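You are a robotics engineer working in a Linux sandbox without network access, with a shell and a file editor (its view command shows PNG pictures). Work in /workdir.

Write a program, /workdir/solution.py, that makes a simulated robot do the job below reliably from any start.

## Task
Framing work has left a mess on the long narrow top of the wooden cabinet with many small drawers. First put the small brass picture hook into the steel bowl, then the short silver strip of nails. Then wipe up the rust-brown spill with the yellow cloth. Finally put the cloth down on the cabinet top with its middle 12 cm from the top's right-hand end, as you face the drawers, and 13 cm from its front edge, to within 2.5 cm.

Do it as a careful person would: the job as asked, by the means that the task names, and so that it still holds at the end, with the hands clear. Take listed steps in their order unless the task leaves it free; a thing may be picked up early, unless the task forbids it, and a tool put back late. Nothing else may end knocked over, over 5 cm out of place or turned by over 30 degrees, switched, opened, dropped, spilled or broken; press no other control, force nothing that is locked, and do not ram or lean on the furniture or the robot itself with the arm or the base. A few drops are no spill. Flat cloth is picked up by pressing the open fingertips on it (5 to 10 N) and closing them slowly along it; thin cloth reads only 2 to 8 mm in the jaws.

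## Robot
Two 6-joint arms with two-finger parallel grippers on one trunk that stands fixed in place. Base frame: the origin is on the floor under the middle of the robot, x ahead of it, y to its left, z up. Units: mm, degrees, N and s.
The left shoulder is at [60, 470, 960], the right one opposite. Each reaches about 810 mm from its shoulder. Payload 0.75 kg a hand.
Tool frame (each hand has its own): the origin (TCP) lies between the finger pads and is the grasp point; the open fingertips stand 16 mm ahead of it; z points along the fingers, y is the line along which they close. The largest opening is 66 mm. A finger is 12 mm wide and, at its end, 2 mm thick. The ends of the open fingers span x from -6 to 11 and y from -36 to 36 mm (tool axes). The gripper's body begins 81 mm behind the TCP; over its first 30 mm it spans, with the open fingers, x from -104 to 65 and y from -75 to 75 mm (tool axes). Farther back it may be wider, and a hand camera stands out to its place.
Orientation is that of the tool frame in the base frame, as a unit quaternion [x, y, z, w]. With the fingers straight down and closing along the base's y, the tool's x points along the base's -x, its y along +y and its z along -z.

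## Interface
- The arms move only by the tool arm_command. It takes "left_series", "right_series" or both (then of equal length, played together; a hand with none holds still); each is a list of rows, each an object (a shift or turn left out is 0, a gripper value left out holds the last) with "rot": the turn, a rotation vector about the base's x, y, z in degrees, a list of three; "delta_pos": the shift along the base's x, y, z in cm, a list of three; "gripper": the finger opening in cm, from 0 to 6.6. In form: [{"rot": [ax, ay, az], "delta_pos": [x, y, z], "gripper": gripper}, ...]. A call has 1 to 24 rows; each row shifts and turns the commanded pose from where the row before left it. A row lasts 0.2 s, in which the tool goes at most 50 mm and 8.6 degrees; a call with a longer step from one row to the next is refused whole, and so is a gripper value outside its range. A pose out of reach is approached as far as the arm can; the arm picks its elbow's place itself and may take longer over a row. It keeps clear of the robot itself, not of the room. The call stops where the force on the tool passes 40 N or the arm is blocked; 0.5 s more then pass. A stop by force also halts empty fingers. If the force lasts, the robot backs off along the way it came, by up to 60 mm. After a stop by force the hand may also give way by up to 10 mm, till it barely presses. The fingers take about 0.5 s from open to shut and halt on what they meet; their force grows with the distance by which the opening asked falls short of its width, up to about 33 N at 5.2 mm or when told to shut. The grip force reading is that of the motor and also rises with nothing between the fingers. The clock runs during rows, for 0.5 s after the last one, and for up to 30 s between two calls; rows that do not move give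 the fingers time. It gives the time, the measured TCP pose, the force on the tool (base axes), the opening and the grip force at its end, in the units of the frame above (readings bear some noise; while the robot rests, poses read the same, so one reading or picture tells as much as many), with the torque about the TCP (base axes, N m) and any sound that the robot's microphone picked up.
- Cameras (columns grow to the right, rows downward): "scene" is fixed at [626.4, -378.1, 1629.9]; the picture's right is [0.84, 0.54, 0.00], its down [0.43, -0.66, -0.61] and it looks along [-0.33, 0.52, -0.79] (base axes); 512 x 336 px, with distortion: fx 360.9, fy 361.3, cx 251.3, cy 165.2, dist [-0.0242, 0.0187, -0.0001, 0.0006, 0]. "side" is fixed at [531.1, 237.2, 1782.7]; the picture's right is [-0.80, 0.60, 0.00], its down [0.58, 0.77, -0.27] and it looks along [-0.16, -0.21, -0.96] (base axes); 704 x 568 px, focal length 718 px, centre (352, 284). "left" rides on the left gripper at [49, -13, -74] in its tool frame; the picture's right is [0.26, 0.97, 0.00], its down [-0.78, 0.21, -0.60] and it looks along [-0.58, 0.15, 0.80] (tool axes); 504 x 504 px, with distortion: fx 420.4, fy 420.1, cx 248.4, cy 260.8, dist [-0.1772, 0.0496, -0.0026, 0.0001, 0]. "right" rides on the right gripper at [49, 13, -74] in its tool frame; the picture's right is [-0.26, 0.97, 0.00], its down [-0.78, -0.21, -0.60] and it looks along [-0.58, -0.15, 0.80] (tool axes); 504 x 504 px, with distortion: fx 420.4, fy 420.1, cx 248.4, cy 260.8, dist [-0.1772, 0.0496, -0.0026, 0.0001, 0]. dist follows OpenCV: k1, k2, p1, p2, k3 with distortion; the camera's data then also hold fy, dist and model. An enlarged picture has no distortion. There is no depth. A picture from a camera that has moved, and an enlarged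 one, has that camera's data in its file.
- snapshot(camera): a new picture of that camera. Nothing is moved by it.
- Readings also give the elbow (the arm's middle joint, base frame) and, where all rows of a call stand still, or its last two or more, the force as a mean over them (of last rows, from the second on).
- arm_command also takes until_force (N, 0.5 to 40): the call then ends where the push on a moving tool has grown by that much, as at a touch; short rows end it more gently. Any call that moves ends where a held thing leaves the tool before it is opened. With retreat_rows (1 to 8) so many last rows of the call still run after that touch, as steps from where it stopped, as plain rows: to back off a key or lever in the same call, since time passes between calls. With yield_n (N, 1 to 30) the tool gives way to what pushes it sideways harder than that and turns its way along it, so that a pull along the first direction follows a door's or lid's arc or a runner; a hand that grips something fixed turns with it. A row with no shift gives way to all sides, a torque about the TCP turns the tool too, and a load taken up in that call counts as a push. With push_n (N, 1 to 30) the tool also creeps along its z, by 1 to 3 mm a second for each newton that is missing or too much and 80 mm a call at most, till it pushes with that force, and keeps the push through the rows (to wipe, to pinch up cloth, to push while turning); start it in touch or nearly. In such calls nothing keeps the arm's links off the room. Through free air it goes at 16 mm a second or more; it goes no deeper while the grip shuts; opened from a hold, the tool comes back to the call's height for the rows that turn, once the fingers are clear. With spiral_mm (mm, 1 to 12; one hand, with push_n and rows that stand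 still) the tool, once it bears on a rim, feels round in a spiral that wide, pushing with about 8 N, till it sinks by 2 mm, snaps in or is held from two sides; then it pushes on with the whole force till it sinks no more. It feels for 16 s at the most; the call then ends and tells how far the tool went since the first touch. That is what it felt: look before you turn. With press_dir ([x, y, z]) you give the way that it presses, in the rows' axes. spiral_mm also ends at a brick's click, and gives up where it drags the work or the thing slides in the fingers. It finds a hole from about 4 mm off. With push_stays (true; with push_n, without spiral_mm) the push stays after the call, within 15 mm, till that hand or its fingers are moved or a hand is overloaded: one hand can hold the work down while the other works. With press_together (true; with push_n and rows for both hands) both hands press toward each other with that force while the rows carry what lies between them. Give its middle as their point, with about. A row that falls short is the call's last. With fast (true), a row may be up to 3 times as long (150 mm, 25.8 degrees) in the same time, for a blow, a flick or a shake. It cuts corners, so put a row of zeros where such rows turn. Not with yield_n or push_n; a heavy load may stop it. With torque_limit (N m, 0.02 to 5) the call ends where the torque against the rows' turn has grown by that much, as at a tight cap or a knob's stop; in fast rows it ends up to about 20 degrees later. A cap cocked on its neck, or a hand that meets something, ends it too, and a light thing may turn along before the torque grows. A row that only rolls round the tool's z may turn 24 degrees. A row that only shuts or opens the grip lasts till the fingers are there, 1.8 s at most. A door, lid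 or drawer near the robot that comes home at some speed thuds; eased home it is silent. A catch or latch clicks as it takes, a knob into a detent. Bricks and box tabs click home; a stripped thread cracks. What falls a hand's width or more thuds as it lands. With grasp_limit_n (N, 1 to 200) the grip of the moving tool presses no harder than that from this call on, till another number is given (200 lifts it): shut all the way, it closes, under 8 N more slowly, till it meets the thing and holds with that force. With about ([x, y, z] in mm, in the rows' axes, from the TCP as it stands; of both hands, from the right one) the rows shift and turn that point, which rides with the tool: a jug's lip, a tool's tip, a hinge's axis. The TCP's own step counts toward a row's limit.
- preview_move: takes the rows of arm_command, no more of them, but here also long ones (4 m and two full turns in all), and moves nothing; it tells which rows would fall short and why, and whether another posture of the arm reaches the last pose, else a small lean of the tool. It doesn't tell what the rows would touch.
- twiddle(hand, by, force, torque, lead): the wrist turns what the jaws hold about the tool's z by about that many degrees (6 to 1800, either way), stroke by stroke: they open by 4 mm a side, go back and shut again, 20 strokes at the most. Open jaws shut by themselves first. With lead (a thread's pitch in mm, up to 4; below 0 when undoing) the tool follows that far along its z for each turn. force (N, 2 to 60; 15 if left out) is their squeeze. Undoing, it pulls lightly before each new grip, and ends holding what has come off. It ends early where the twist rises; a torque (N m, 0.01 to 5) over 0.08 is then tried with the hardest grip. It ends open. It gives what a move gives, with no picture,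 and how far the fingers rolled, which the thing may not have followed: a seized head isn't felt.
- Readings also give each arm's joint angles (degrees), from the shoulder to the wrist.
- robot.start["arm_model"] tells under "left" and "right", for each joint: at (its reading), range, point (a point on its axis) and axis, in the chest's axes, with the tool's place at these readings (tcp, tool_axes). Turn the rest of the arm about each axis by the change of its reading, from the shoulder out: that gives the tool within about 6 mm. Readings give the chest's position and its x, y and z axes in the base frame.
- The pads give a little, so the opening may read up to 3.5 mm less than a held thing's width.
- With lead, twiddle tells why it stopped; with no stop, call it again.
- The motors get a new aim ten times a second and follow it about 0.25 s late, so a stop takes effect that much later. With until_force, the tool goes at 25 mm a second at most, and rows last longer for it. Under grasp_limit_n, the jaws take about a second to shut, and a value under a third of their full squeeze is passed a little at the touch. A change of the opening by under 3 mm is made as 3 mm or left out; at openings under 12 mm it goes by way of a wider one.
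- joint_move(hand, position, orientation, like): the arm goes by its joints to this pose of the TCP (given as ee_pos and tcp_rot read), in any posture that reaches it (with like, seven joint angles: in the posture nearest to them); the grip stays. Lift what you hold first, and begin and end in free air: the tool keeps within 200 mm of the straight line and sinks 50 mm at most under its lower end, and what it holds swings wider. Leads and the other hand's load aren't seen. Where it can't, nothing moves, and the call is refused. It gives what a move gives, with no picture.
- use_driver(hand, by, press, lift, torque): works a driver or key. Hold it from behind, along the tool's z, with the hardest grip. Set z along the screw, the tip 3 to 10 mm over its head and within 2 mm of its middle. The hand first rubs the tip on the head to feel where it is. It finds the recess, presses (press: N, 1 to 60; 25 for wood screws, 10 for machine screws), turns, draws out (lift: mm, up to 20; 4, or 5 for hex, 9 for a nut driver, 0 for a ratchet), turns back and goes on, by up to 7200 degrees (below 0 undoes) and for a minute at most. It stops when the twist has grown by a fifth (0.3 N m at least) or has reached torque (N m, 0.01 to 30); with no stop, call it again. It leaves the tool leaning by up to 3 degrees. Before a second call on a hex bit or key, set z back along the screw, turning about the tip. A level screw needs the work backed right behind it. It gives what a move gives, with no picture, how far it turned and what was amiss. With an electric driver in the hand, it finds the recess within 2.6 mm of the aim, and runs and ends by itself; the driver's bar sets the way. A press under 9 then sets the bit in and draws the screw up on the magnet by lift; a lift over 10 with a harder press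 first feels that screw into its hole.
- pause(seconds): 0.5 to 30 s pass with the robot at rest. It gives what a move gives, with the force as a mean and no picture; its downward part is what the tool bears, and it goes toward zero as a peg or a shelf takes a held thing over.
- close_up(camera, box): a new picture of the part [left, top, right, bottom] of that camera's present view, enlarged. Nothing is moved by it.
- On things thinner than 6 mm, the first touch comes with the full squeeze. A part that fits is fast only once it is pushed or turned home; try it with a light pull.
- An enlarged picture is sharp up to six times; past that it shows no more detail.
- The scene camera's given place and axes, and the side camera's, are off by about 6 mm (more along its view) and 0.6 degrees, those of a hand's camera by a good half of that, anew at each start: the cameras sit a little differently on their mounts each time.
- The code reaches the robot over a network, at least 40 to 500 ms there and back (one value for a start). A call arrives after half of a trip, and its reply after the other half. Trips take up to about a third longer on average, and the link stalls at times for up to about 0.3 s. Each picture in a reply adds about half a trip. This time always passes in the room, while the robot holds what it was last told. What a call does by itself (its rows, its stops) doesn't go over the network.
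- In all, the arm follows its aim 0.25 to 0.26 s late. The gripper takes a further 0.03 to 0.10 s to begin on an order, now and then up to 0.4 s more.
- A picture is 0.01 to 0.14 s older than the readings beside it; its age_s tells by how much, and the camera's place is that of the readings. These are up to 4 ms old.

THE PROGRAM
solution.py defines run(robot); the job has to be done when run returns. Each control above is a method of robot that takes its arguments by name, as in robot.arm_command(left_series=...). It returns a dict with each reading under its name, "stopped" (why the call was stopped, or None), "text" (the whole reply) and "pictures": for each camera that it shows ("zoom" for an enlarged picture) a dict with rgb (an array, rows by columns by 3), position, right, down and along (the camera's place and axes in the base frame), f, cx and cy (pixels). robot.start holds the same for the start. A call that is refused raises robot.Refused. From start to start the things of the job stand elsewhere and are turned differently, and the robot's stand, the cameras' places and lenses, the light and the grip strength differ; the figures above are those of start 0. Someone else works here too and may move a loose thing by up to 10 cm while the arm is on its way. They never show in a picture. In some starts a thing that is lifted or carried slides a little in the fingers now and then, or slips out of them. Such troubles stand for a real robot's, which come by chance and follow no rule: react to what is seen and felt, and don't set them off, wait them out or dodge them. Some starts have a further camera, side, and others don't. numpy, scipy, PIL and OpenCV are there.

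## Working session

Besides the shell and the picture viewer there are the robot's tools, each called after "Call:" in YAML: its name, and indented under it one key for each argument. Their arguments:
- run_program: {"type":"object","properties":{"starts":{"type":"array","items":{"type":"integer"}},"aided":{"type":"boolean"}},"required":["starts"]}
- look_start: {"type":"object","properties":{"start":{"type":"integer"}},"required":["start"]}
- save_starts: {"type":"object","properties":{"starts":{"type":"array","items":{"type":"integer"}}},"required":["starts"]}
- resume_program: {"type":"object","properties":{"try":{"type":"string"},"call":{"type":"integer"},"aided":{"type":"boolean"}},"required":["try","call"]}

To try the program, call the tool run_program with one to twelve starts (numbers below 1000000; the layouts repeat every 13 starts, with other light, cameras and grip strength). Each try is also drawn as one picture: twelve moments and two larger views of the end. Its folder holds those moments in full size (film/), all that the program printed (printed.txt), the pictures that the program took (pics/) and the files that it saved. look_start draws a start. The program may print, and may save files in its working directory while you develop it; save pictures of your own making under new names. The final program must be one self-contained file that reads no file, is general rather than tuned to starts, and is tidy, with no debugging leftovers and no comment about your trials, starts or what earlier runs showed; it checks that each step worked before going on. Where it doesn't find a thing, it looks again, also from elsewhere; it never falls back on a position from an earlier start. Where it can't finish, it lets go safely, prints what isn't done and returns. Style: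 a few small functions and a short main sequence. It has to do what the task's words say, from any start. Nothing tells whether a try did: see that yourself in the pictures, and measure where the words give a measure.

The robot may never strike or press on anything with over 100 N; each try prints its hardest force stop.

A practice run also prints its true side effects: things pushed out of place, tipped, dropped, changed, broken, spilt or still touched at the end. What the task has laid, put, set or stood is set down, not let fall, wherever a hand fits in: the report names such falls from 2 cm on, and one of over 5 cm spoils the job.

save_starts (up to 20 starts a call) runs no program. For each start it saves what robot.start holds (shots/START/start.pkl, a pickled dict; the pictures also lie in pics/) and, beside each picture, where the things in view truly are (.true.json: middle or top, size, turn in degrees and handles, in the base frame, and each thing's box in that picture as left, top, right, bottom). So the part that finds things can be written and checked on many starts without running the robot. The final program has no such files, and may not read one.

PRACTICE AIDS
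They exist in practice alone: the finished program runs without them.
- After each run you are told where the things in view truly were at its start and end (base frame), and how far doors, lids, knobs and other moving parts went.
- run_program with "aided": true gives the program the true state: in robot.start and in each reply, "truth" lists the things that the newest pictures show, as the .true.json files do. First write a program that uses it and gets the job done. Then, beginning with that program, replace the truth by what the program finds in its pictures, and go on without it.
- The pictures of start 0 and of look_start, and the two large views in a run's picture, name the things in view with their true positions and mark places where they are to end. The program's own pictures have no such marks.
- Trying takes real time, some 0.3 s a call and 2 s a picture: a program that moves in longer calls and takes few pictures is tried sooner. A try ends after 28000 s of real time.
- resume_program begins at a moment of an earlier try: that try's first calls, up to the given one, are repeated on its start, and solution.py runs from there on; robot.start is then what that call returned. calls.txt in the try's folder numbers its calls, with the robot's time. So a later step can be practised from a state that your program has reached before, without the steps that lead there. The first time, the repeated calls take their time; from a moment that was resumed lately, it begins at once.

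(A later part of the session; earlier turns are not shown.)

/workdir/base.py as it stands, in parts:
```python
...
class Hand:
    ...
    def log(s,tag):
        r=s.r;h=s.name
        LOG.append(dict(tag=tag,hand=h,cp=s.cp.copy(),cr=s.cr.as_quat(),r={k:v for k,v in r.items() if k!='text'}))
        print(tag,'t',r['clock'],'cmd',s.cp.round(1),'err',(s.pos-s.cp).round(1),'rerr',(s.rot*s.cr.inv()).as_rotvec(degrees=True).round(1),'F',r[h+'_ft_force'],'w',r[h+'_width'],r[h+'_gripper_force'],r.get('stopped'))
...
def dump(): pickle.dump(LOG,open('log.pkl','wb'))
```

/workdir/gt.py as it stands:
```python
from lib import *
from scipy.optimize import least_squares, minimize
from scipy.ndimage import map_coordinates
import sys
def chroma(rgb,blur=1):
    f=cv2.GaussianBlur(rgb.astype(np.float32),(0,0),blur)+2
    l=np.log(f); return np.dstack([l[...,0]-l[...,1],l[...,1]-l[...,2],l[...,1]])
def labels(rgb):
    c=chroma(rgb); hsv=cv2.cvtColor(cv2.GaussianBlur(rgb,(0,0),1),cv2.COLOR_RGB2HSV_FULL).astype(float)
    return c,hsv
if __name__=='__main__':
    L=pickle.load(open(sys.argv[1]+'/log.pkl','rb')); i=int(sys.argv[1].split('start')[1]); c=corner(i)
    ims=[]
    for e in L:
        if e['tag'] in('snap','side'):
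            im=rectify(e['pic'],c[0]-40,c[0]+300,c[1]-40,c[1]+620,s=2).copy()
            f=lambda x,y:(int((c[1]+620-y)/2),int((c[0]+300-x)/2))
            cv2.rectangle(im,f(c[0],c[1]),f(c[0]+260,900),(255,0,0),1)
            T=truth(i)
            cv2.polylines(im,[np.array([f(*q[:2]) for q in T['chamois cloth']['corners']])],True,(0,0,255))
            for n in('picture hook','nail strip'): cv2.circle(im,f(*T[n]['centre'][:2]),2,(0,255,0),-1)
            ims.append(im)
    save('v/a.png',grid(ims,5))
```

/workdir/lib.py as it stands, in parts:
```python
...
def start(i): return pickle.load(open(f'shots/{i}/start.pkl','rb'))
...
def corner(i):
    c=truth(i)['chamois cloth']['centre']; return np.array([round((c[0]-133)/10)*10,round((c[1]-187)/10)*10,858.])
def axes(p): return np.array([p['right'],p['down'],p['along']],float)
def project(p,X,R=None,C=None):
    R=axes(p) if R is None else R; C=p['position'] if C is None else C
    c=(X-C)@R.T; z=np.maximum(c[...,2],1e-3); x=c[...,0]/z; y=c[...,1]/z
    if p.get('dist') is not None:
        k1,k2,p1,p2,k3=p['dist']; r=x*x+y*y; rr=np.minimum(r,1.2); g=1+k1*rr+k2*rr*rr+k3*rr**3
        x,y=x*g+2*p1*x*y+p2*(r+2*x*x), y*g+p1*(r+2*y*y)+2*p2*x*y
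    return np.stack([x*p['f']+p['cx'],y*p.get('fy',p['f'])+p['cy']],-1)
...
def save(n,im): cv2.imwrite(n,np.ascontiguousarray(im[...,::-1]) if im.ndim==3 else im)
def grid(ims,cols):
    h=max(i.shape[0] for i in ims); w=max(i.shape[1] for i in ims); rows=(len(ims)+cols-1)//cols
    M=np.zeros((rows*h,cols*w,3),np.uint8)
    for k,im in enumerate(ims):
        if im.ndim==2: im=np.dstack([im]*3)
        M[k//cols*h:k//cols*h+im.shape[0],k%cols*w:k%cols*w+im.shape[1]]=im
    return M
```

View /workdir/v/a.png

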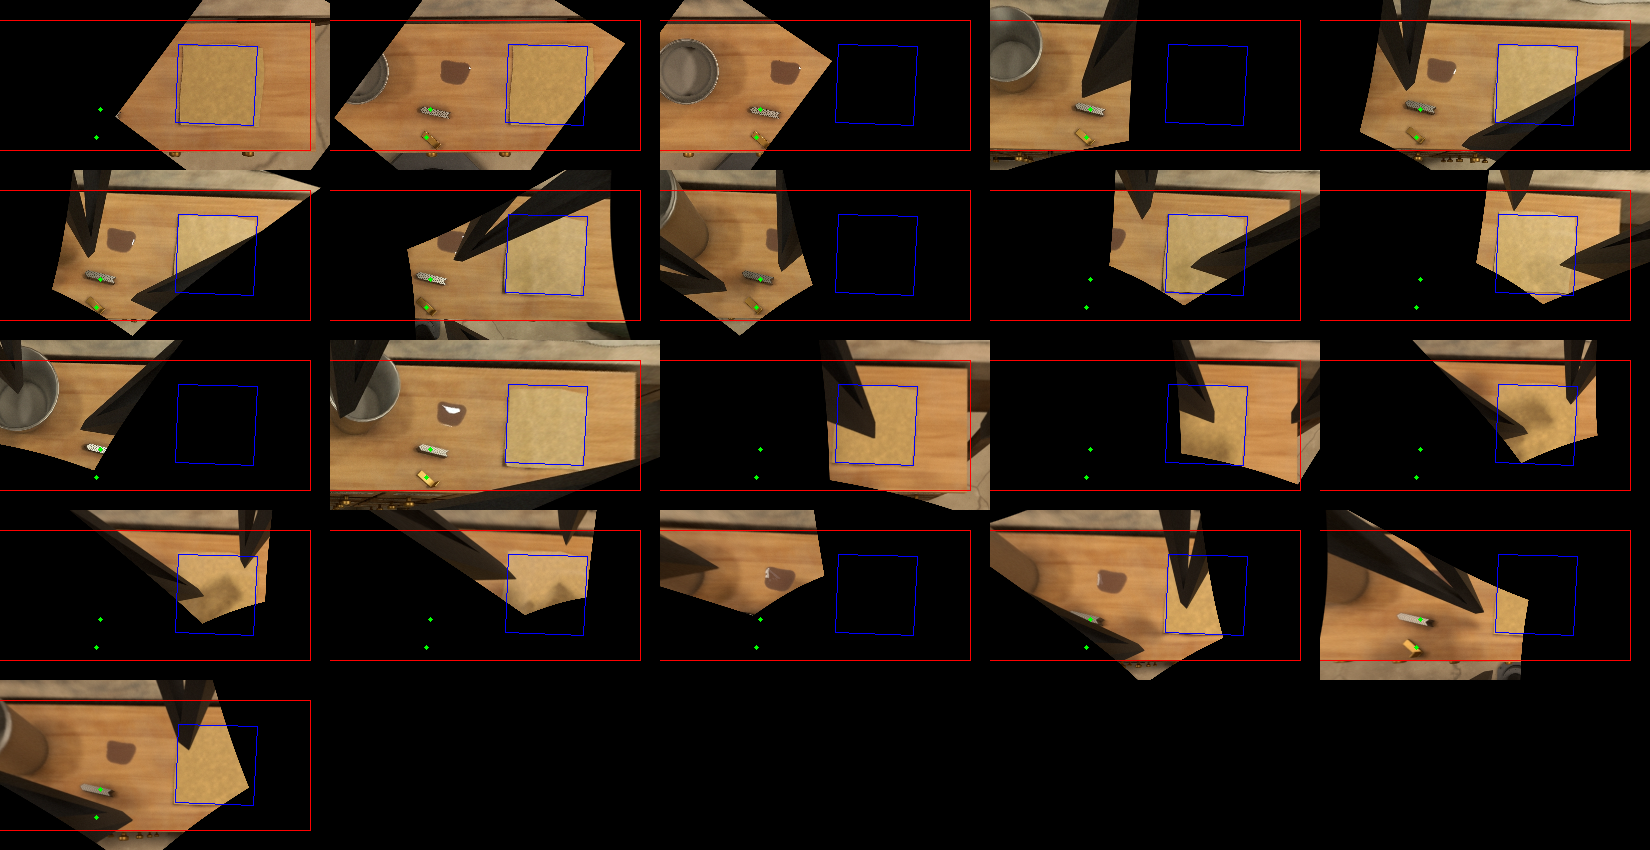

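```bash
cd /workdir; python3 - <<'E'
from gt import *
L=pickle.load(open('runs/003_start0/log.pkl','rb'))
S=[e['pic'] for e in L if e['tag'] in('snap','side')]
pics=[S[1],S[4],S[11],start(5)['pictures']['left'],start(9)['pictures']['scene']]
ims=[]
for p in pics:
    c=chroma(p['rgb'],1.0)
    hsv=cv2.cvtColor(p['rgb'],cv2.COLOR_RGB2HSV); m=(hsv[...,1]>100)&(hsv[...,2]>110)
    w=np.median(c[m],0); print(np.exp(w).round(2),w.round(2))
    d=c-w
    for im in [p['rgb'],np.clip(128+d[...,0]*500,0,255).astype(np.uint8),np.clip(128+d[...,1]*250,0,255).astype(np.uint8),np.clip(128+d[...,2]*150,0,255).astype(np.uint8)]:
        s=380/im.shape[1]; ims.append(cv2.resize(im,None,fx=s,fy=s,interpolation=cv2.INTER_AREA))
save('v/a.png',grid(ims,4))
E
```

```text
[  1.43   1.75 125.24] [0.36 0.56 4.83]
[  1.34   1.69 132.44] [0.29 0.52 4.89]
[  1.34   1.69 133.03] [0.29 0.52 4.89]
[  1.44   1.72 119.46] [0.36 0.54 4.78]
[  1.31   1.6  126.89] [0.27 0.47 4.84]
```

View /workdir/v/a.png

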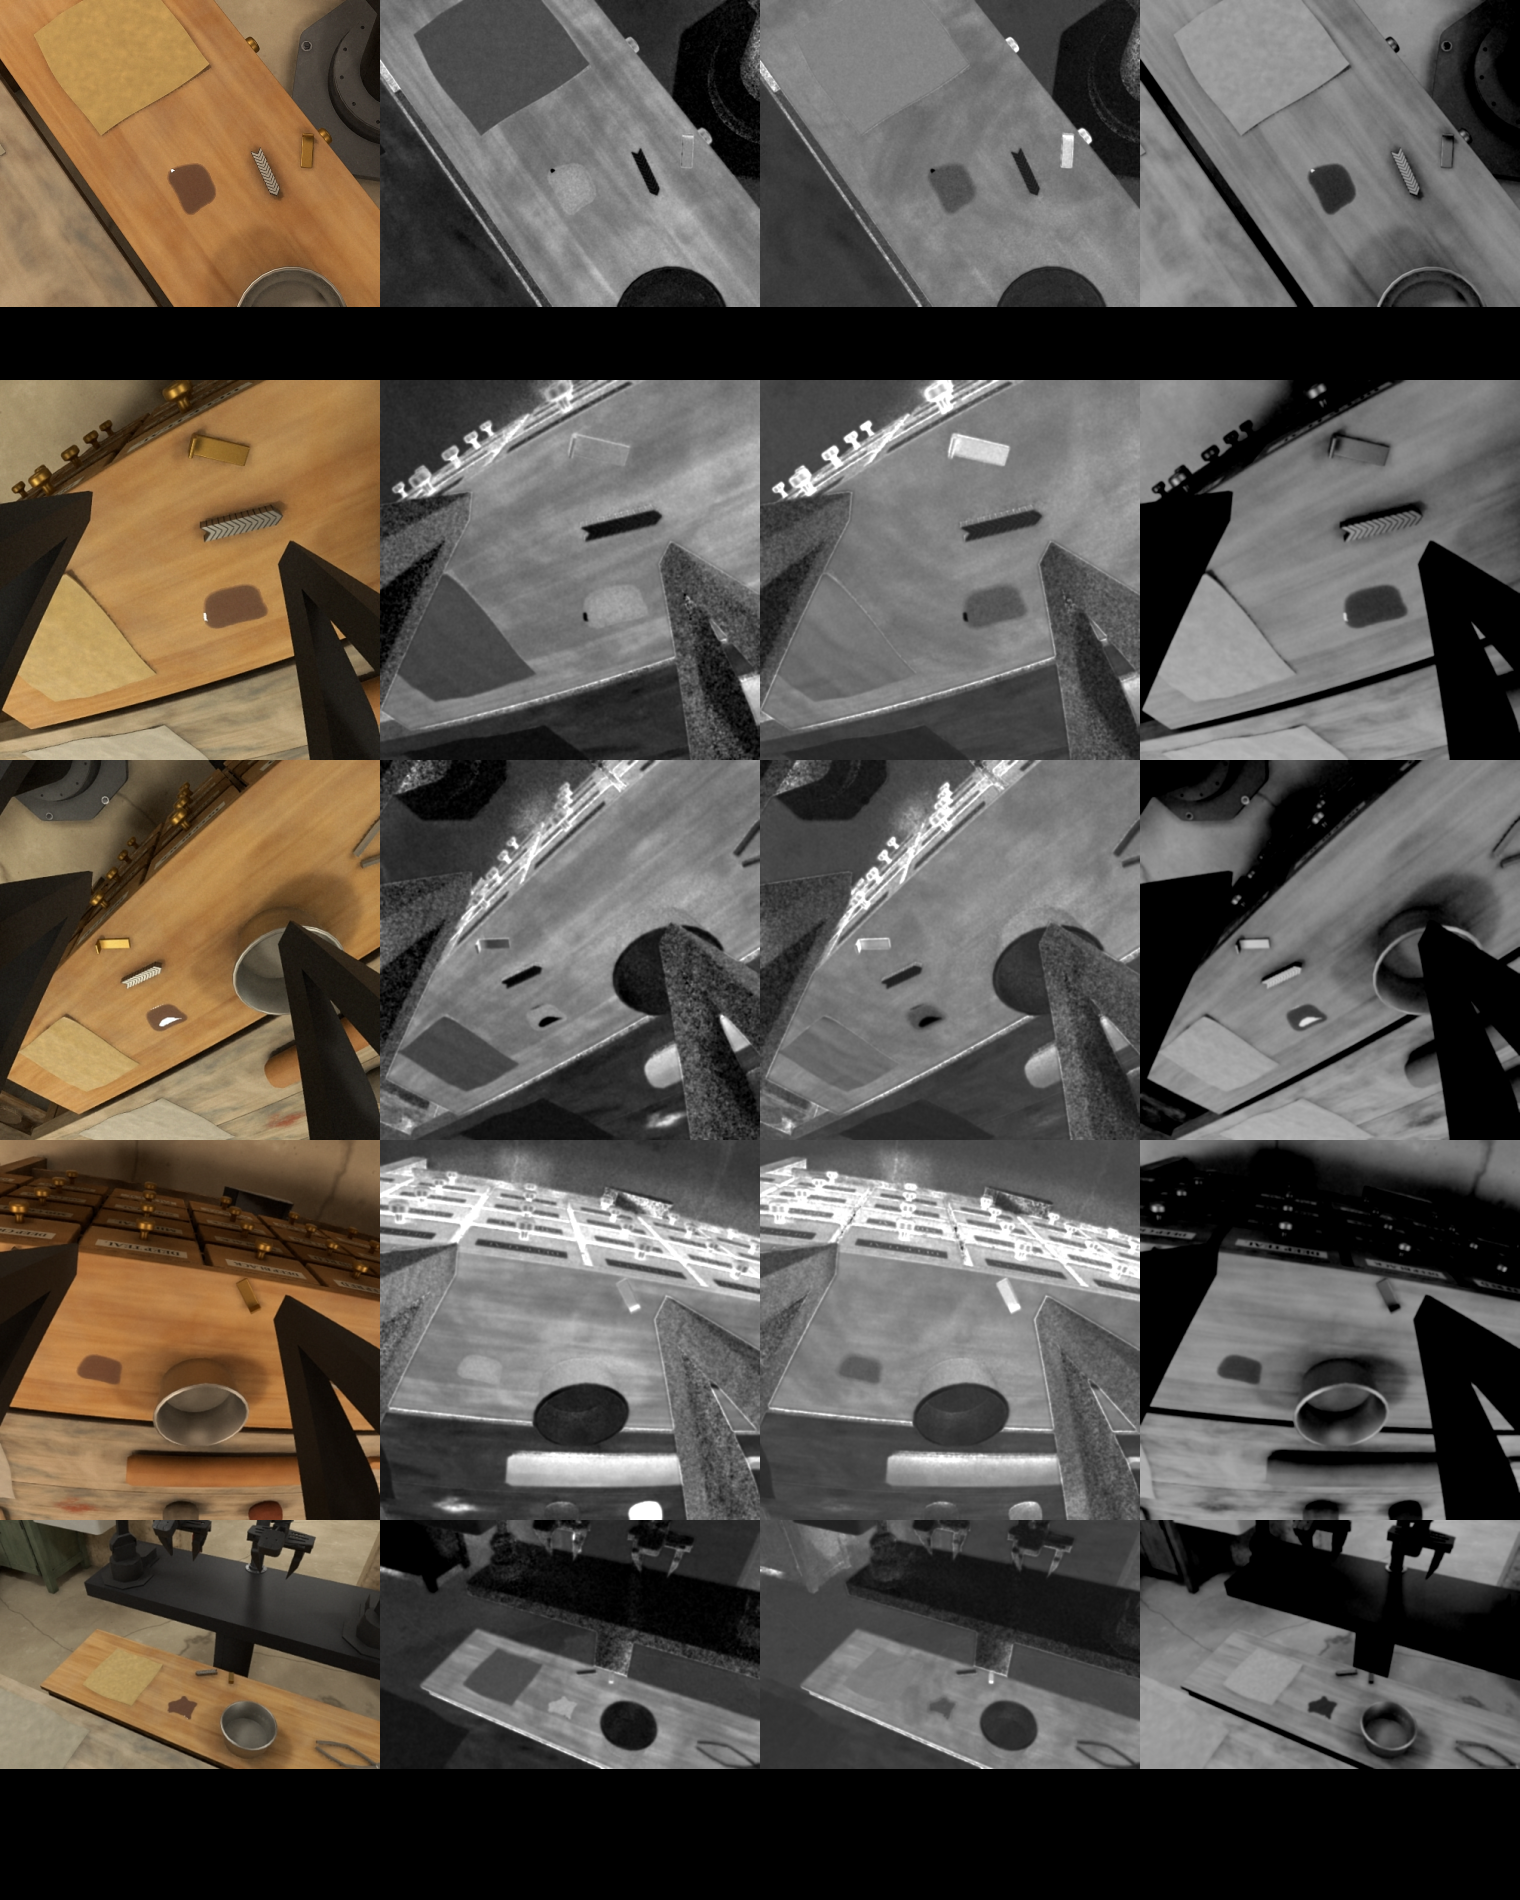

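```bash
cd /workdir; cat > gt.py <<'E'
from lib import *
from scipy.optimize import least_squares
from scipy.spatial import cKDTree
import sys
def chroma(rgb,blur=1):
    f=cv2.GaussianBlur(rgb.astype(np.float32),(0,0),blur)+2
    l=np.log(f); return np.dstack([l[...,0]-l[...,1],l[...,1]-l[...,2],l[...,1]])
def rays(p,uv):
    K=np.array([[p['f'],0,p['cx']],[0,p.get('fy',p['f']),p['cy']],[0,0,1]])
    d=p.get('dist'); d=None if d is None else np.array(d,float)
    n=cv2.undistortPointsIter(np.array(uv,np.float64).reshape(-1,1,2),K,d,None,None,(3,30,1e-6)).reshape(-1,2)
    return np.c_[n,np.ones(len(n))]
def hit(d,R,C,z=858):
    w=d@R; return C+w*((z-C[2])/np.minimum(w[:,2],-0.05))[:,None]
def woodcol(p,c0):
    X=np.array([[c0[0]+x,c0[1]+y,858] for x in range(20,250,10) for y in range(20,900,10)],float)
    X=X[~((abs(X[:,0]-c0[0]-133)<95)&(abs(X[:,1]-c0[1]-187)<95))]
    cc=(X-p['position'])@axes(p).T; X=X[(cc[:,2]>0)&(np.hypot(cc[:,0],cc[:,1])<cc[:,2])]
    uv=project(p,X).round().astype(int); h,w=p['rgb'].shape[:2]; uv=uv[(uv[:,0]>=0)&(uv[:,0]<w)&(uv[:,1]>=0)&(uv[:,1]<h)]
    v=chroma(p['rgb'])[uv[:,1],uv[:,0]]; return np.median(v[v[:,2]>4.2],0)
def outline(m,bad,minarea=150):
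    m=cv2.morphologyEx(m.astype(np.uint8),cv2.MORPH_OPEN,np.ones((5,5),np.uint8))
    m=cv2.resize(cv2.GaussianBlur(m.astype(np.float32),(0,0),1),None,fx=4,fy=4,interpolation=cv2.INTER_LINEAR)>0.5
    cs=cv2.findContours(m.astype(np.uint8),cv2.RETR_EXTERNAL,cv2.CHAIN_APPROX_NONE)[0]
    cs=[c for c in cs if cv2.contourArea(c)>minarea*16]
    if not cs: return np.zeros((0,2))
    P=(np.concatenate(cs)[::8,0]+0.5)/4-0.5; q=P.round().astype(int).clip(0,np.array(bad.shape[::-1])-1)
    return P[~bad[q[:,1],q[:,0]]]
def feats(p,c0,hand=True):
    c=chroma(p['rgb']); d=c-woodcol(p,c0); a,b,l=d[...,0],d[...,1],d[...,2]
    bad=np.zeros(a.shape,np.uint8); bad[:2]=bad[-2:]=1; bad[:,:2]=bad[:,-2:]=1
    if hand: bad|=cv2.morphologyEx((c[...,2]<3.7).astype(np.uint8),cv2.MORPH_OPEN,np.ones((15,15),np.uint8))&FING
    bad=cv2.dilate(bad,np.ones((13,13),np.uint8))>0
    cloth=(a<-0.065)&(b>-0.08)&(b<0.25)&(l>-0.5)
    spill=(a>-0.05)&(b<-0.09)&(l<-0.3)&(l>-1)
    top=((a>-0.1)|cloth)&(b>-0.17)&(l>-0.45)
    return dict(cloth=outline(cloth,bad,800),spill=outline(spill,bad),top=outline(top,bad,8000))
FING=np.ones((504,504),np.uint8); FING[:100]=0
def fit(p,F,M,c0,x0=np.zeros(6),prior=(30,30,30,10,10,10),origin=None):
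    R0=axes(p);C0=np.array(p['position'],float); O=C0 if origin is None else origin
    D={k:rays(p,v) for k,v in F.items() if len(v) and k in M}
    def ps(x):
        E=Rot.from_rotvec(x[3:],degrees=True).as_matrix(); return R0@E.T, O+E@(C0-O)+x[:3]
    x=x0.copy()
    for gate in (40,30,20,14,10,7,5,4,3,3):
        R,C=ps(x); sel=[]
        for k,d in D.items():
            X=hit(d,R,C); dist,j=M[k][0].query(X[:,:2]); rng=np.linalg.norm(X-C,axis=1); ok=(dist<gate*np.maximum(1,rng/300))&(rng<700+400*(origin is None))
            sel.append((d[ok],M[k][1][j[ok]],M[k][2][j[ok]],(rng[ok]**1.5/(C[2]-858)**.5)/p['f']))
        d,Q,N,s=[np.concatenate(z) for z in zip(*sel)]
        def res(x):
            R,C=ps(x); return np.r_[((hit(d,R,C)[:,:2]-Q)*N).sum(1)/s,x/np.array(prior)*3]
        o=least_squares(res,x,loss='soft_l1',f_scale=1.0); x=o.x
    cov=np.linalg.inv(o.jac.T@o.jac)
    return x,ps(x),np.median(abs(o.fun)),np.sqrt(np.diag(cov))*3
def curve(P,closed=True):
    from scipy.ndimage import gaussian_filter1d as g
    P=g(P,1.5,axis=0,mode='wrap' if closed else 'nearest'); T=np.gradient(P,axis=0); T/=np.linalg.norm(T,axis=1)[:,None]+1e-9
    return P,np.c_[T[:,1],-T[:,0]]
def model(parts):
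    P=np.concatenate([p for p,n in parts]); return cKDTree(P),P,np.concatenate([n for p,n in parts])
def topmodel(c):
    t=np.arange(0,1400.); u=np.arange(0,260.)
    return model([curve(np.c_[c[0]+0*t,c[1]+t],False),curve(np.c_[c[0]+260+0*t,c[1]+t],False),curve(np.c_[c[0]+u,c[1]+0*u],False)])
def build(i):
    c=corner(i); p=start(i)['pictures']['side']; F=feats(p,c,False); M={'top':topmodel(c)}
    x,(R,C),e,sd=fit(p,F,M,c,prior=(6,6,10,.6,.6,.6)); out={}
    for k,ctr,rad in (('cloth',(133,187),130),('spill',(160,380),60)):
        X=hit(rays(p,F[k]),R,C)[:,:2]-c[:2]; out[k]=X[np.linalg.norm(X-ctr,axis=1)<rad]
    return out
if __name__=='__main__':
    B={i:build(i) for i in (0,2,3,8,10,12)}
    for i,b in B.items(): print(i,[(k,len(v),v.min(0).round(1),v.max(0).round(1)) for k,v in b.items()])
    pickle.dump(B,open('curves.pkl','wb'))
E
python3 gt.py
```

```text
0 [('cloth', 193, array([ 52.1, 103.6]), array([218.1, 272.3])), ('spill', 58, array([138.8, 355.3]), array([183.9, 409.3]))]
2 [('cloth', 175, array([ 51.3, 103.3]), array([217.3, 273.1])), ('spill', 68, array([130.9, 349.7]), array([187.1, 413. ]))]
3 [('cloth', 151, array([54.7, 99. ]), array([217.8, 266.2])), ('spill', 45, array([139.5, 348.9]), array([183.4, 402.6]))]
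8 [('cloth', 164, array([ 51.8, 105.4]), array([213.1, 270.9])), ('spill', 57, array([128.9, 347.5]), array([181.5, 409.2]))]
10 [('cloth', 187, array([ 53.6, 105.3]), array([218.1, 272.5])), ('spill', 59, array([132.4, 351.2]), array([187., 412.]))]Traceback (most recent call last):
  File "/workdir/gt.py", line 73, in <module>
    for i,b in B.items(): print(i,[(k,len(v),v.min(0).round(1),v.max(0).round(1)) for k,v in b.items()])
                                             ~~~~~^^^
    return umr_minimum(a, axis, None, out, keepdims, initial, where)
ValueError: zero-size array to reduction operation minimum which has no identity
```

```bash
cd /workdir; cat > gt2.py <<'E'
from gt import *
import os
def resample(P):
    c=P.mean(0); P=P[np.argsort(np.arctan2(*(P-c).T))]; P=np.r_[P,P[:1]]; s=np.r_[0,np.cumsum(np.linalg.norm(np.diff(P,axis=0),axis=1))]; t=np.arange(0,s[-1],0.7)
    return np.c_[np.interp(t,s,P[:,0]),np.interp(t,s,P[:,1])]
if not os.path.exists('curves.pkl'): pickle.dump({i:build(i) for i in (0,2)},open('curves.pkl','wb'))
B=pickle.load(open('curves.pkl','rb'))
def models(i,c):
    return {'top':topmodel(c),'cloth':model([curve(resample(B[2]['cloth'])+c[:2])]),'spill':model([curve(resample(B[0 if i%13 in(0,3,5) else 2]['spill'])+c[:2])])}
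def solve(p,r,h,i,x0=None,skip=()):
    c=corner(i%13); F=feats(p,c); M=models(i,c); O=np.array(r[h+'_ee_pos'],float); best=None
    for k in skip: M.pop(k)
    for g in ([np.zeros(6)] if x0 is None else [x0]):
        x,RC,e,sd=fit(p,F,M,c,g,origin=O)
        if best is None or e<best[2]: best=(x,RC,e,sd)
    return best
if __name__=='__main__':
  np.set_printoptions(precision=1,suppress=True,linewidth=200)
  if sys.argv[1]=='starts':
    for i in range(20):
        s=start(i); o=''
        for h in('left','right'):
            x,RC,e,sd=solve(s['pictures'][h],s,h,i); o+=f' | {x[:3]} {x[3:]} e{e:.1f} sd{sd[3:].max():.1f}'
        print(i,o)
  else:
    for d in sys.argv[1:]:
        i=int(d.split('start')[1]); print(d)
        for e in pickle.load(open(d+'/log.pkl','rb')):
            if e['tag']=='snap':
                h=e['hand']; x,RC,er,sd=solve(e['pic'],e['r'],h,i)
                if sd[3:].max()<1.0 and er<1: print(h[0],np.array(e['r'][h+'_joint angles']).round().astype(int),x[:3],x[3:],'tool',Rot.from_quat(e['r'][h+'_tcp_rot']).inv().apply(x[3:]),f'e{er:.1f} sd{sd[3:].max():.1f}')
E
python3 gt2.py starts; python3 gt2.py runs/003_start{0,3,7,12}
```

```text
0  | [-7.7  1.7 -2.4] [-0.8 -1.5  1.3] e0.2 sd1.3 | [-4.2  0.2 -1.9] [-0.5 -2.3  0.7] e0.5 sd0.3
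runs/003_start0
numpy/_core/fromnumeric.py:3860: RuntimeWarning: Mean of empty slice.
  return _methods._mean(a, axis=axis, dtype=dtype,
numpy/_core/_methods.py:136: RuntimeWarning: invalid value encountered in divide
  ret = um.true_divide(
Traceback (most recent call last):
  File "/workdir/gt2.py", line 23, in <module>
    x,RC,e,sd=solve(s['pictures'][h],s,h,i); o+=f' | {x[:3]} {x[3:]} e{e:.1f} sd{sd[3:].max():.1f}'
              ~~~~~^^^^^^^^^^^^^^^^^^^^^^^^
  File "/workdir/gt2.py", line 14, in solve
    x,RC,e,sd=fit(p,F,M,c,g,origin=O)
              ~~~^^^^^^^^^^^^^^^^^^^^
  File "/workdir/gt.py", line 50, in fit
    d,Q,N,s=[np.concatenate(z) for z in zip(*sel)]
    ^^^^^^^
ValueError: not enough values to unpack (expected 4, got 0)
/workdir/gt.py:49: RuntimeWarning: invalid value encountered in scalar power
  sel.append((d[ok],M[k][1][j[ok]],M[k][2][j[ok]],(rng[ok]**1.5/(C[2]-858)**.5)/p['f']))
Traceback (most recent call last):
  File "/workdir/gt2.py", line 30, in <module>
    h=e['hand']; x,RC,er,sd=solve(e['pic'],e['r'],h,i)
                            ~~~~~^^^^^^^^^^^^^^^^^^^^^
  File "/workdir/gt2.py", line 14, in solve
    x,RC,e,sd=fit(p,F,M,c,g,origin=O)
              ~~~^^^^^^^^^^^^^^^^^^^^
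  File "/workdir/gt.py", line 53, in fit
    o=least_squares(res,x,loss='soft_l1',f_scale=1.0); x=o.x
ValueError: Residuals are not finite in the initial point.
```

```bash
cd /workdir; python3 - <<'E'
import re
s=open('gt2.py').read()
s=s.replace("        x,RC,e,sd=fit(p,F,M,c,g,origin=O)\n","        try: x,RC,e,sd=fit(p,F,M,c,g,origin=O)\n        except Exception: x,RC,e,sd=np.zeros(6),None,9,np.ones(6)*9\n")
s=s.replace("import os","import os,warnings; warnings.simplefilter('ignore')")
open('gt2.py','w').write(s)
E
python3 gt2.py starts; python3 gt2.py runs/003_start{0,3,7,12}
```

```text
0  | [-7.7  1.7 -2.4] [-0.8 -1.5  1.3] e0.2 sd1.3 | [-4.2  0.2 -1.9] [-0.5 -2.3  0.7] e0.5 sd0.3
1  | [0. 0. 0.] [0. 0. 0.] e9.0 sd9.0 | [  0.2 -10.1  -7.6] [-1.5  0.7  1.6] e0.6 sd0.3
2  | [-6.3 -1.4 -9. ] [-1.4 -2.   0.7] e0.2 sd1.2 | [-7.2  3.9 -5.9] [ 2.  -0.3 -2.3] e0.5 sd0.3
3  | [  76.2  -22.7 -206.2] [  2.  -28.7  -1.2] e0.3 sd0.4 | [4.7 0.4 3.1] [-2.7 -3.   1.6] e0.6 sd0.3
4  | [-6.   3.7 -9.8] [-1.4 -1.2  1.1] e0.2 sd0.8 | [ 6.4 -9.   2.1] [-4.8 -1.3 -3. ] e0.7 sd0.4
5  | [  3.6  13.6 -11.8] [ 3.7 -0.2 -3.2] e0.3 sd0.8 | [-3.2 -3.2 -0.4] [-1.7 -3.3  4.7] e0.6 sd0.3
6  | [ -6.7  -1.1 -15.8] [-3.1  0.1 -2.9] e0.2 sd0.9 | [-1.9  0.1 -1.3] [ 0.1 -1.9 -3.6] e0.7 sd0.3
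7  | [ -3.6   3.4 -15.1] [ 2.5 -3.5 -2.3] e0.3 sd0.8 | [-3.2  6.3 -3.5] [ 1.2 -2.7 -1.6] e0.5 sd0.3
8  | [0. 0. 0.] [0. 0. 0.] e9.0 sd9.0 | [-10.    5.3   0.3] [2.4 1.1 0.5] e0.6 sd0.3
9  | [  1.5   3.5 -14.9] [-0.4 -0.2 -3.8] e0.3 sd1.0 | [ 2.1 -4.4  4.8] [-0.7  1.  -0.9] e0.6 sd0.3
10  | [  86.2  -20.5 -215.9] [  2.  -30.3  -2.9] e0.3 sd0.2 | [-1.8  6.  -4.4] [ 0.4 -2.4  1.8] e0.5 sd0.3
11  | [-12.   -8.7 -10.8] [-3.4 -1.8  0.3] e0.2 sd0.9 | [ 1.7  2.9 -5.7] [ 0.3 -2.6 -2.3] e0.6 sd0.3
12  | [ -5.8   1.7 -16.1] [ 1.7 -3.2  0.3] e0.2 sd1.0 | [-2.9 -9.6  1. ] [-0.2  2.2  2.4] e0.7 sd0.3
13  | [-8.8 -0.1  1.8] [-0.2 -1.9  1.5] e0.2 sd1.2 | [-5.9  8.9 -3.2] [-0.9 -2.6 -0. ] e0.5 sd0.3
14  | [-12.6  -3.6  -7.8] [-6.1 -1.9  1.9] e0.2 sd0.9 | [ 3.4 -6.2 -3.3] [-1.1  0.6  1.5] e0.7 sd0.3
15  | [ -5.9  -0.4 -12.3] [-1.5 -1.7  0.6] e0.2 sd0.9 | [-1.5  7.3 -9. ] [ 1.8 -0.6 -1.9] e0.6 sd0.3
16  | [  77.2  -26.  -206.8] [  2.2 -28.8  -1.2] e0.3 sd0.4 | [ 1.8 -1.9 -0.4] [-2.5 -2.4  1.7] e0.7 sd0.4
17  | [-8.8  4.3 -7.5] [-1.6 -1.4  1.1] e0.3 sd0.8 | [-1.3 -4.5  1.2] [-4.9 -0.9 -2.8] e0.5 sd0.3
18  | [ -1.4  11.  -10.5] [ 3.5 -0.8 -2.9] e0.3 sd0.8 | [-4.6 -0.5  1.2] [-1.5 -3.2  4.5] e0.6 sd0.3
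19  | [  1.9   2.6 -23.9] [-3.5  0.1 -3.7] e0.3 sd0.8 | [4.3 2.8 3.7] [ 1.1 -1.8 -3.1] e0.5 sd0.3
runs/003_start0
l [49 26  0 64  1 90  4] [-6.6  2.4  2. ] [-0.5 -1.1  1.5] tool [-0.4 -1.1 -1.5] e0.2 sd0.3
l [46 33  0 62  1 86  0] [-13.1 -51.5  24.8] [11.3  2.1 17.6] tool [ -6.2   9.2 -17.8] e0.4 sd0.5
l [ 46  34   0  61   1  86 -54] [0.2 1.8 6.4] [1.  0.8 1. ] tool [ 0.9  0.9 -1.1] e0.3 sd0.7
l [46 34  0 62  0 85 66] [-4.5  1.5  3.2] [-1.  -0.8  1. ] tool [ 1.2 -0.4 -1. ] e0.2 sd0.4
l [51 36  0 60 -2 59  7] [-6.7  3.9  5.9] [-1.   0.   1.3] tool [ 0.2 -0.7 -1.4] e0.5 sd0.3
l [54 42  0 56 -2 48  5] [-7.7  2.   9.1] [-0.7  1.1  1.8] tool [ 0.1  0.1 -2.2] e0.4 sd0.2
l [ 31  -6   0  89   1  98 -28] [-10.1   3.7  -3.9] [-0.2 -2.3  1.5] tool [-1.8 -1.3 -1.4] e0.2 sd0.7
r [40 11  0 72  0 97 40] [-5.6 -1.3  1.8] [-1.  -2.3  1. ] tool [ 1.  -2.3 -1. ] e0.4 sd0.3
r [35 22  0 70  0 88 35] [-58.6  -7.8  12.6] [ 2.3 -8.5  4.3] tool [-2.2 -8.5 -4.4] e0.3 sd0.2
r [36 38  0 57  1 85  2] [-20.7   8.8  25.6] [-2.3 -0.2 -0.8] tool [2.  1.1 0.8] e0.4 sd0.5
r [36 27  0 82  1 54  1] [106.3  72.5  32.5] [-27.7  50.9 -15.8] tool [-1.4 57.3 18. ] e0.8 sd0.9
r [50 39  0 52  1 89  5] [-2.3 -1.1  0.6] [-0.5 -2.2  0.8] tool [ 1.9 -1.2 -0.8] e0.5 sd0.2
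r [ 50  50   0  14   1 116  -1] [-3.4 -0.7  1.2] [-0.1 -2.   0.2] tool [ 1.6 -1.1 -0.2] e0.4 sd0.4
runs/003_start3
l [49 26  0 64  1 90  4] [0.  5.7 2.2] [ 1.7 -4.  -2.3] tool [-4.  -1.6  2.2] e0.3 sd0.3
l [46 33  0 62  1 86  1] [0.1 5.3 0.2] [ 2.  -4.3 -2.5] tool [-4.5 -1.6  2.5] e0.2 sd0.3
l [46 34  0 62  0 84 66] [-3.9 -2.2  0.9] [ 2.  -3.7 -2.4] tool [-0.6 -4.2  2.3] e0.3 sd0.4
l [51 36  0 61 -2 59  7] [-3.1  2.4  1.7] [ 2.  -4.5 -2.4] tool [-3.3 -1.8  4.1] e0.6 sd0.2
l [54 42  0 57 -2 48  5] [-4.1 -1.1 -3.8] [ 1.9 -5.8 -2.4] tool [-3.3 -2.3  5.2] e0.6 sd0.3
l [ 31  -6   0  89   1  98 -28] [  13.4  -88.4 -142.9] [  3.1 -21.9  -1.2] tool [-20.4  -8.4   1.3] e0.2 sd0.5
r [40 11  0 71  0 98 40] [ 2.3 -1.5  0.1] [-3.8 -2.7  2.5] tool [ 3.8 -2.7 -2.5] e0.5 sd0.4
r [34 22  0 70  0 88 34] [ 3.5 -0.8  5. ] [-4.  -1.8  3.4] tool [ 4.  -1.8 -3.4] e0.4 sd0.3
r [36 38  0 57  1 85  1] [ 3.2 -0.  -0.5] [-3.1 -3.1  3.7] tool [ 4.3 -0.7 -3.7] e0.6 sd0.2
r [36 27  0 82  1 54  1] [-59.9   8.1  22.5] [-3.5 -4.   5.1] tool [ 3.4 -1.2 -6.5] e0.6 sd0.4
r [ 36  18   0 102   0  22   1] [-29.2  60.3  23. ] [-15.4   2.4 -25. ] tool [24.1 10.8 13. ] e0.5 sd0.7
r [50 39  0 51  1 90  5] [ 5.2  0.7 -2.1] [-2.7 -3.3  3.2] tool [ 4.2 -0.4 -3.2] e0.5 sd0.3
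r [ 50  49   0  16   1 115  -1] [-2.5 -0.4 -4.8] [-2.7 -3.2  1.3] tool [ 4.2  0.2 -1.2] e0.3 sd0.4
runs/003_start7
l [48 26  0 64  1 91  4] [-2.8  5.2  0.9] [ 2.9 -1.6 -2.9] tool [-3.2  1.   2.8] e0.2 sd0.3
l [51 36  0 61 -2 59  6] [-1.4  4.7 -3.5] [ 3.2 -2.5 -3.3] tool [-2.3  0.5  4.6] e0.7 sd0.4
l [54 41  0 57 -2 48  4] [-4.7  4.7 -0.9] [ 3.7 -2.4 -2.6] tool [-2.   1.4  4.5] e0.4 sd0.2
l [ 31  -6   0  89   1  98 -28] [-7.6  6.8 -4.3] [ 3.1 -1.9 -2.7] tool [-3.2  1.8  2.6] e0.2 sd0.8
r [40 11  0 72  0 97 40] [-2.4  3.8 -2.8] [ 0.4 -3.3 -1.2] tool [-0.4 -3.3  1.1] e0.6 sd0.3
r [35 22  0 70  0 88 35] [-39.9   5.1  -9.7] [  0.5 -10.8  -1.3] tool [ -0.5 -10.8   1.3] e0.5 sd0.4
r [36 38  0 57  1 85  2] [ 53.6  40.1 -71.9] [ -5.6 -22.5 -12.3] tool [ 17.2 -15.7  12.2] e0.5 sd0.7
r [ 36  19   0 102   0  22   2] [7.1 2.9 1.6] [ 1.9 -1.9 -0.1] tool [-0.3 -2.6  0.4] e0.5 sd0.5
r [51 40  0 51  1 89  6] [-1.6  5.9 -1.8] [ 1.2 -3.  -1.5] tool [ 1.3 -3.   1.5] e0.4 sd0.2
r [ 51  40   0  50   1  91 -49] [-20.2  76.3 -32.7] [-41.9 -15.8   2.1] tool [ 8.6 44.  -0.8] e0.3 sd0.9
r [ 50  49   0  15   1 116   0] [-2.   7.6 -0.6] [ 1.3 -3.  -1.8] tool [ 1.6 -2.9  1.8] e0.4 sd0.4
runs/003_start12
l [49 26  0 64  1 90  4] [-0.6  5.3 -2.9] [ 1.9 -2.2 -0.1] tool [-2.9 -0.2  0. ] e0.3 sd0.3
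l [46 33  0 62  1 86  1] [-18.9 -69.5   6.3] [17.1 -2.5 22.3] tool [-13.6   9.8 -22.7] e0.2 sd0.6
l [51 36  0 61 -2 59  6] [ 20.6 -70.8  -3.1] [23.1  1.5 33.5] tool [-27.7  17.  -24.5] e0.3 sd0.7
l [54 41  0 57 -2 48  5] [-0.3  7.1  0.2] [ 1.7 -1.3 -0.3] tool [-1.5  0.4  1.4] e0.5 sd0.2
r [40 11  0 72  0 97 40] [-4.6 -6.4  3.8] [0.4 2.4 2.7] tool [-0.4  2.4 -2.7] e0.5 sd0.3
r [35 23  0 69  0 88 35] [-4.  -4.7  3.7] [0.5 2.1 2.1] tool [-0.5  2.1 -2.1] e0.7 sd0.3
r [36 39  0 57  1 86  1] [-9.5  1.4  2. ] [-2.4 -0.7 -1.6] tool [2.3 0.8 1.6] e0.4 sd0.4
r [50 40  0 51  1 89  6] [-0.  -8.6  5.8] [-0.2  2.7  2.1] tool [-1.8  2.1 -2.1] e0.4 sd0.3
r [ 51  50   0  15   1 116  -1] [ -1.8 -13.    4.3] [-0.   2.3  3.1] tool [-1.8  1.5 -3.1] e0.4 sd0.5
```

```bash
cd /workdir; cat > kin.py <<'E'
from lib import *
from scipy.optimize import least_squares
def fk(m,q):
    R=np.eye(3); t=np.zeros(3)
    for a,p,q0,qq in zip(m['axis'],m['point'],m['at'],q):
        Rj=Rot.from_rotvec(np.array(a)*(qq-q0),degrees=True).as_matrix(); p=np.array(p)
        t=t+R@(p-Rj@p); R=R@Rj
    return R@np.array(m['tcp'])+t+[0,0,960], R@np.array(m['tool_axes']).T
def ik(m,p,R,q):
    def res(x):
        pp,RR=fk(m,x); return np.r_[pp-p,Rot.from_matrix(RR@R.T).as_rotvec()*200,x[2]]
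    return least_squares(res,np.array(q,float)).x
if __name__=='__main__':
  np.set_printoptions(precision=1,suppress=True,linewidth=200)
  for i in (0,7):
    L=pickle.load(open(f'runs/003_start{i}/log.pkl','rb')); s=L[0]['r']; last={h:np.array(s[h+'_joint angles']) for h in('left','right')}
    for e in L:
        if e['tag']=='go':
            h=e['hand']; m=s['arm_model'][h]; q=np.array(e['r'][h+'_joint angles']); qc=ik(m,e['cp'],Rot.from_quat(e['cr']).as_matrix(),q)
            k=[0,1,3,4,5,6]
            print(h[0],'dq',(q-last[h])[k].round().astype(int),'lag',(q-qc)[k],'fkerr',np.linalg.norm(fk(m,q)[0]-e['r'][h+'_ee_pos']).round(1)); last[h]=q
E
python3 kin.py
```

```text
l dq [-19 -20  24   0  -4 -19] lag [ 0.3  1.1 -1.2  0.1  0.7  0.5] fkerr 0.6
r dq [-32 -31  35   0  -5 -31] lag [-0.4  1.  -1.3  0.4  0.8 -0.3] fkerr 0.4
l dq [  9  25 -25   0   0   9] lag [-0.3 -1.1  1.4  0.2 -0.5 -0.3] fkerr 0.4
l dq [  9  15  -7   1  -7 -36] lag [-0.4 -0.7  1.3  0.8  0.2  0. ] fkerr 0.5
l dq [-3  7 -3  0 -5 -4] lag [-0.3 -0.7  1.1  0.9  0.3 -0.3] fkerr 0.3
l dq [  0   1  -1   0   1 -54] lag [-0.3  0.2 -0.1  1.   1.1  0.2] fkerr 0.4
l dq [  0   0   1  -1  -2 120] lag [ 0.   0.2  1.  -0.1 -0.4 -0.2] fkerr 0.3
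l dq [  5   2  -1  -2 -26 -58] lag [-0.3 -0.6  1.3  0.7  0.2 -0. ] fkerr 0.8
l dq [  3   5  -4   0 -11  -2] lag [-0.3 -0.6  1.6  1.   0.2 -0.7] fkerr 0.6
l dq [-23 -13   7   3  42  -4] lag [0.  1.6 0.5 0.9 0.2 0.3] fkerr 0.4
l dq [  0 -34  25   0   8 -29] lag [-0.9  1.8 -1.7  1.   1.  -0.1] fkerr 0.3
r dq [ 11  30 -30   0  -1  11] lag [-0.5 -1.   1.4  0.5 -0.5 -0.4] fkerr 0.4
r dq [-5 11 -2  0 -9 -5] lag [-0.1 -1.2  1.6  0.4 -0.3  0.1] fkerr 0.5
r dq [  2  16 -13   0  -3 -33] lag [-0.6 -1.2  2.2  0.9 -0.5 -0.1] fkerr 0.2
r dq [  0 -12  25   0 -31  -1] lag [-0.6  1.5  0.   1.5  0.9 -1.4] fkerr 0.6
r dq [  0  -8  20  -2 -32   2] lag [-0.5  1.4 -0.1  2.9  0.9 -2.9] fkerr 0.3
r dq [ 11  19 -34   6   8  -8] lag [-0.6 -1.   2.3  2.4 -0.5 -2.4] fkerr 0.7
r dq [  3   2 -16  -4  59  11] lag [-0.5 -1.3  2.2  0.7 -1.  -0.8] fkerr 0.7
r dq [  0   2  -2   0   2 -54] lag [-0.5  0.2 -0.1  1.2  1.1  0. ] fkerr 0.6
r dq [  0  10 -35   0  25  48] lag [-0.5 -0.1  2.8  1.  -1.4 -7. ] fkerr 0.7
l dq [-31 -37  48   0 -11 -31] lag [ 0.1  0.8 -1.3  0.3  0.8  0.1] fkerr 0.6
r dq [-31 -31  42   0 -11 -31] lag [-0.2  0.7 -0.6  0.2  0.4 -0.1] fkerr 0.5
l dq [ 10  25 -25   0   0  10] lag [-0.2 -1.4  1.3  0.3 -0.4 -0.2] fkerr 0.4
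l dq [  8  15  -8   1  -6 -36] lag [-0.7 -0.9  0.8  1.   0.7 -0.2] fkerr 0.4
l dq [-3  7 -1  0 -5 -4] lag [-0.5 -1.2  1.7  1.1  0.1 -0.4] fkerr 0.2
l dq [  0   1  -2   0   2 -55] lag [-0.5 -0.1 -0.3  1.3  1.8 -0.3] fkerr 0.6
l dq [  0   0   2  -1  -3 120] lag [-0.1  0.   1.8 -0.1 -0.8 -0.1] fkerr 0.5
l dq [  5   2  -2  -2 -25 -59] lag [-0.5 -1.2  2.   1.3 -0.1 -0.6] fkerr 0.3
l dq [  3   6  -4   0 -11  -2] lag [-0.5 -1.   1.8  1.9  0.4 -1.5] fkerr 0.1
l dq [-24 -13   8   3  41  -4] lag [-0.4  1.2  1.3  1.3 -0.3 -0.5] fkerr 0.3
l dq [  1 -34  24   0   9 -28] lag [-1.   1.5 -1.8  1.3  1.7 -0.5] fkerr 0.3
r dq [ 12  30 -30   0  -1  12] lag [-0.2 -1.3  1.7  0.2 -0.8 -0.1] fkerr 0.5
r dq [-5 11 -2  0 -9 -5] lag [ 0.  -1.6  1.7  0.2 -0.2  0.2] fkerr 0.7
r dq [  1  16 -13   1  -2 -33] lag [-0.6 -1.4  2.2  1.  -0.3 -0. ] fkerr 0.3
r dq [  0 -12  26   0 -32  -1] lag [-0.6  1.6  0.6  1.4  0.3 -1.2] fkerr 0.8
r dq [  0  -8  19  -1 -31   0] lag [-0.9  1.6  0.1  3.6  0.8 -3.8] fkerr 0.7
r dq [ 11  19 -34   5   8  -7] lag [-0.6 -0.7  1.8  2.4 -0.5 -2.2] fkerr 0.5
r dq [  3   2 -16  -4  59  11] lag [-0.4 -1.   1.8  0.7 -1.  -0.5] fkerr 0.6
r dq [  0   1  -2   0   2 -54] lag [-0.4 -0.1  0.2  1.1  1.   0.1] fkerr 0.4
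r dq [  0   9 -34   0  24  49] lag [-0.5 -1.2  4.2  0.9 -1.7 -6. ] fkerr 0.5
```

```bash
cd /workdir; cat > base.py <<'E'
import numpy as np, pickle, time, cv2
from scipy.spatial.transform import Rotation as Rot
LOG=[]; OUT=open('out.txt','w')
def say(*a): print(*a,file=OUT,flush=True)
def pose(yaw,lean=0,side=0):
    return Rot.from_euler('ZYX',[yaw,-lean,side],degrees=True)*Rot.from_quat([0,1,0,0])
DOWN=[0,0,-1]
class Hand:
    def __init__(s,robot,name,E=(0,0,0),t=(0,0,0)):
        s.robot=robot;s.name=name;s.r=robot.start;s.E=Rot.from_rotvec(E,degrees=True);s.t=np.array(t,float)
    @property
    def rot(s): return s.E*Rot.from_quat(s.r[s.name+'_tcp_rot'])
    @property
    def pos(s): return np.array(s.r[s.name+'_ee_pos'],float)+s.t+s.rot.apply([0,0,16])
    def log(s,tag):
        r=s.r;h=s.name
        LOG.append(dict(tag=tag,hand=h,r={k:v for k,v in r.items() if k!='text'}))
        e=(s.rot*Rot.from_quat([0,1,0,0]).inv()).as_euler('ZYX',degrees=True)
        extra=[l for l in r['text'].split('\n') if not l.startswith(('left_','right_','chest','clock','left joints','right joints'))]
        say(tag,'t',r['clock'],'tip',s.pos.round(1),e.round(1),'F',r[h+'_ft_force'],'w',r[h+'_width'],r[h+'_gripper_force'],extra or '')
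    def rows(s,rows,tag,**kw):
        for k in range(0,len(rows),24):
            s.r=s.robot.arm_command(**{s.name+'_series':rows[k:k+24]},**kw)
        s.log(tag)
    def go(s,p=None,R=None,g=None,step=30,n=None,hold=0,tag='go',d=None,**kw):
        rv=np.zeros(3)
        if d is None:
            p=s.pos if p is None else np.array(p,float); R=s.rot if R is None else R
            d=p-R.apply([0,0,16])-(s.pos-s.rot.apply([0,0,16])); rv=s.E.inv().apply((R*s.rot.inv()).as_rotvec(degrees=True))
        d=np.array(d,float)
        if n is None: n=int(max(1,np.ceil(np.linalg.norm(d)/step),np.ceil(np.linalg.norm(rv)/7)))
        row={'delta_pos':list(d/n/10),'rot':list(rv/n)}
        if g is not None: row['gripper']=g/10
        s.rows([row]*n+[{'delta_pos':[0,0,0]}]*hold,tag,**kw)
    def press(s,f,n=10,**kw): s.rows([{'delta_pos':[0,0,0]}]*n,'press',push_n=f,press_dir=DOWN,**kw)
    def jaws(s,a,b,n,**kw): s.rows([{'gripper':float(g)/10} for g in np.linspace(a,b,n+1)[1:]],'jaws',**kw)
    def snap(s,cam=None,tag='snap',box=None):
        cam=cam or s.name
        r=s.robot.snapshot(camera=cam) if box is None else s.robot.close_up(camera=cam,box=box)
        p=r['pictures'][cam if box is None else 'zoom']
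        LOG.append(dict(tag=tag,hand=s.name,cam=cam,pic=p,r={k:v for k,v in s.r.items() if k not in('text','pictures')},truth=r.get('truth')))
        for t in r.get('truth') or []:
            if t['name'] in WATCH: say('   ',t['name'],t['centre'],t.get('yaw'),t.get('tilt'),t.get('top_z'),t.get('lies_open'))
        return p
    def view(s,cam,lo,hi): return s.snap(cam,'view',boxof(START['pictures'][cam],lo,hi))
WATCH=['chamois cloth']; START={}
def proj(p,X):
    c=(np.array(X,float)-p['position'])@np.array([p['right'],p['down'],p['along']]).T
    return c[...,:2]/c[...,2:]*p['f']+[p['cx'],p['cy']]
def boxof(p,lo,hi):
    uv=proj(p,[[x,y,858] for x in(lo[0],hi[0]) for y in (lo[1],hi[1])]); h,w=p['rgb'].shape[:2]
    return [int(max(0,uv[:,0].min())),int(max(0,uv[:,1].min())),int(min(w,uv[:,0].max())),int(min(h,uv[:,1].max()))]
def things(r): return {t['name']:t for t in r['truth']}
def dump(): pickle.dump(LOG,open('log.pkl','wb'))
E
cat > show.py <<'E'
from lib import *
import sys
d=sys.argv[1]; cols=int(sys.argv[2]); w=int(sys.argv[3]); sel=list(map(int,sys.argv[4:]))
P=[e['pic']['rgb'] for e in pickle.load(open(d+'/log.pkl','rb')) if 'pic' in e]
ims=[]
for k,im in enumerate(P):
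    if sel and k not in sel: continue
    s=w/im.shape[1]; im=cv2.resize(im,None,fx=s,fy=s,interpolation=cv2.INTER_AREA); cv2.putText(im,str(k),(5,20),0,0.6,(0,255,0),2); ims.append(im)
save('v/a.png',grid(ims,cols))
E
cat base.py - > solution.py <<'E'
def run(robot):
    s=robot.start; START.update(s)
    L,R=Hand(robot,'left'),Hand(robot,'right',(-0.7,-2.2,0.9),(-3,-1,1))
    L.go([300,330,1100],pose(0))
    V=lambda:R.view('scene',(420,-200),(600,150))
    R.go([493,-123,940],pose(45,40),g=66); R.go([493,-123,900],pose(45,40)); R.go([493,-123,878],pose(45,40),step=10)
    R.press(7); R.press(7,5); R.snap(); V()
    R.jaws(66,0,16,push_n=7,press_dir=DOWN); R.snap(); V()
    R.go(d=[0,0,30],step=10); R.snap(); V()
    R.go(d=[20,130,0],step=15); V()
    R.go(d=[0,-100,0],step=15); V()
    R.press(7,15); R.go(d=[8,160,0],step=10,push_n=7,press_dir=DOWN); R.snap(); V()
    R.go(d=[0,-160,0],step=10,push_n=7,press_dir=DOWN); R.snap(); V()
    R.go(d=[0,0,150],step=20); R.snap(); R.snap('scene')
    dump()
E
```

```text
(no output)
```

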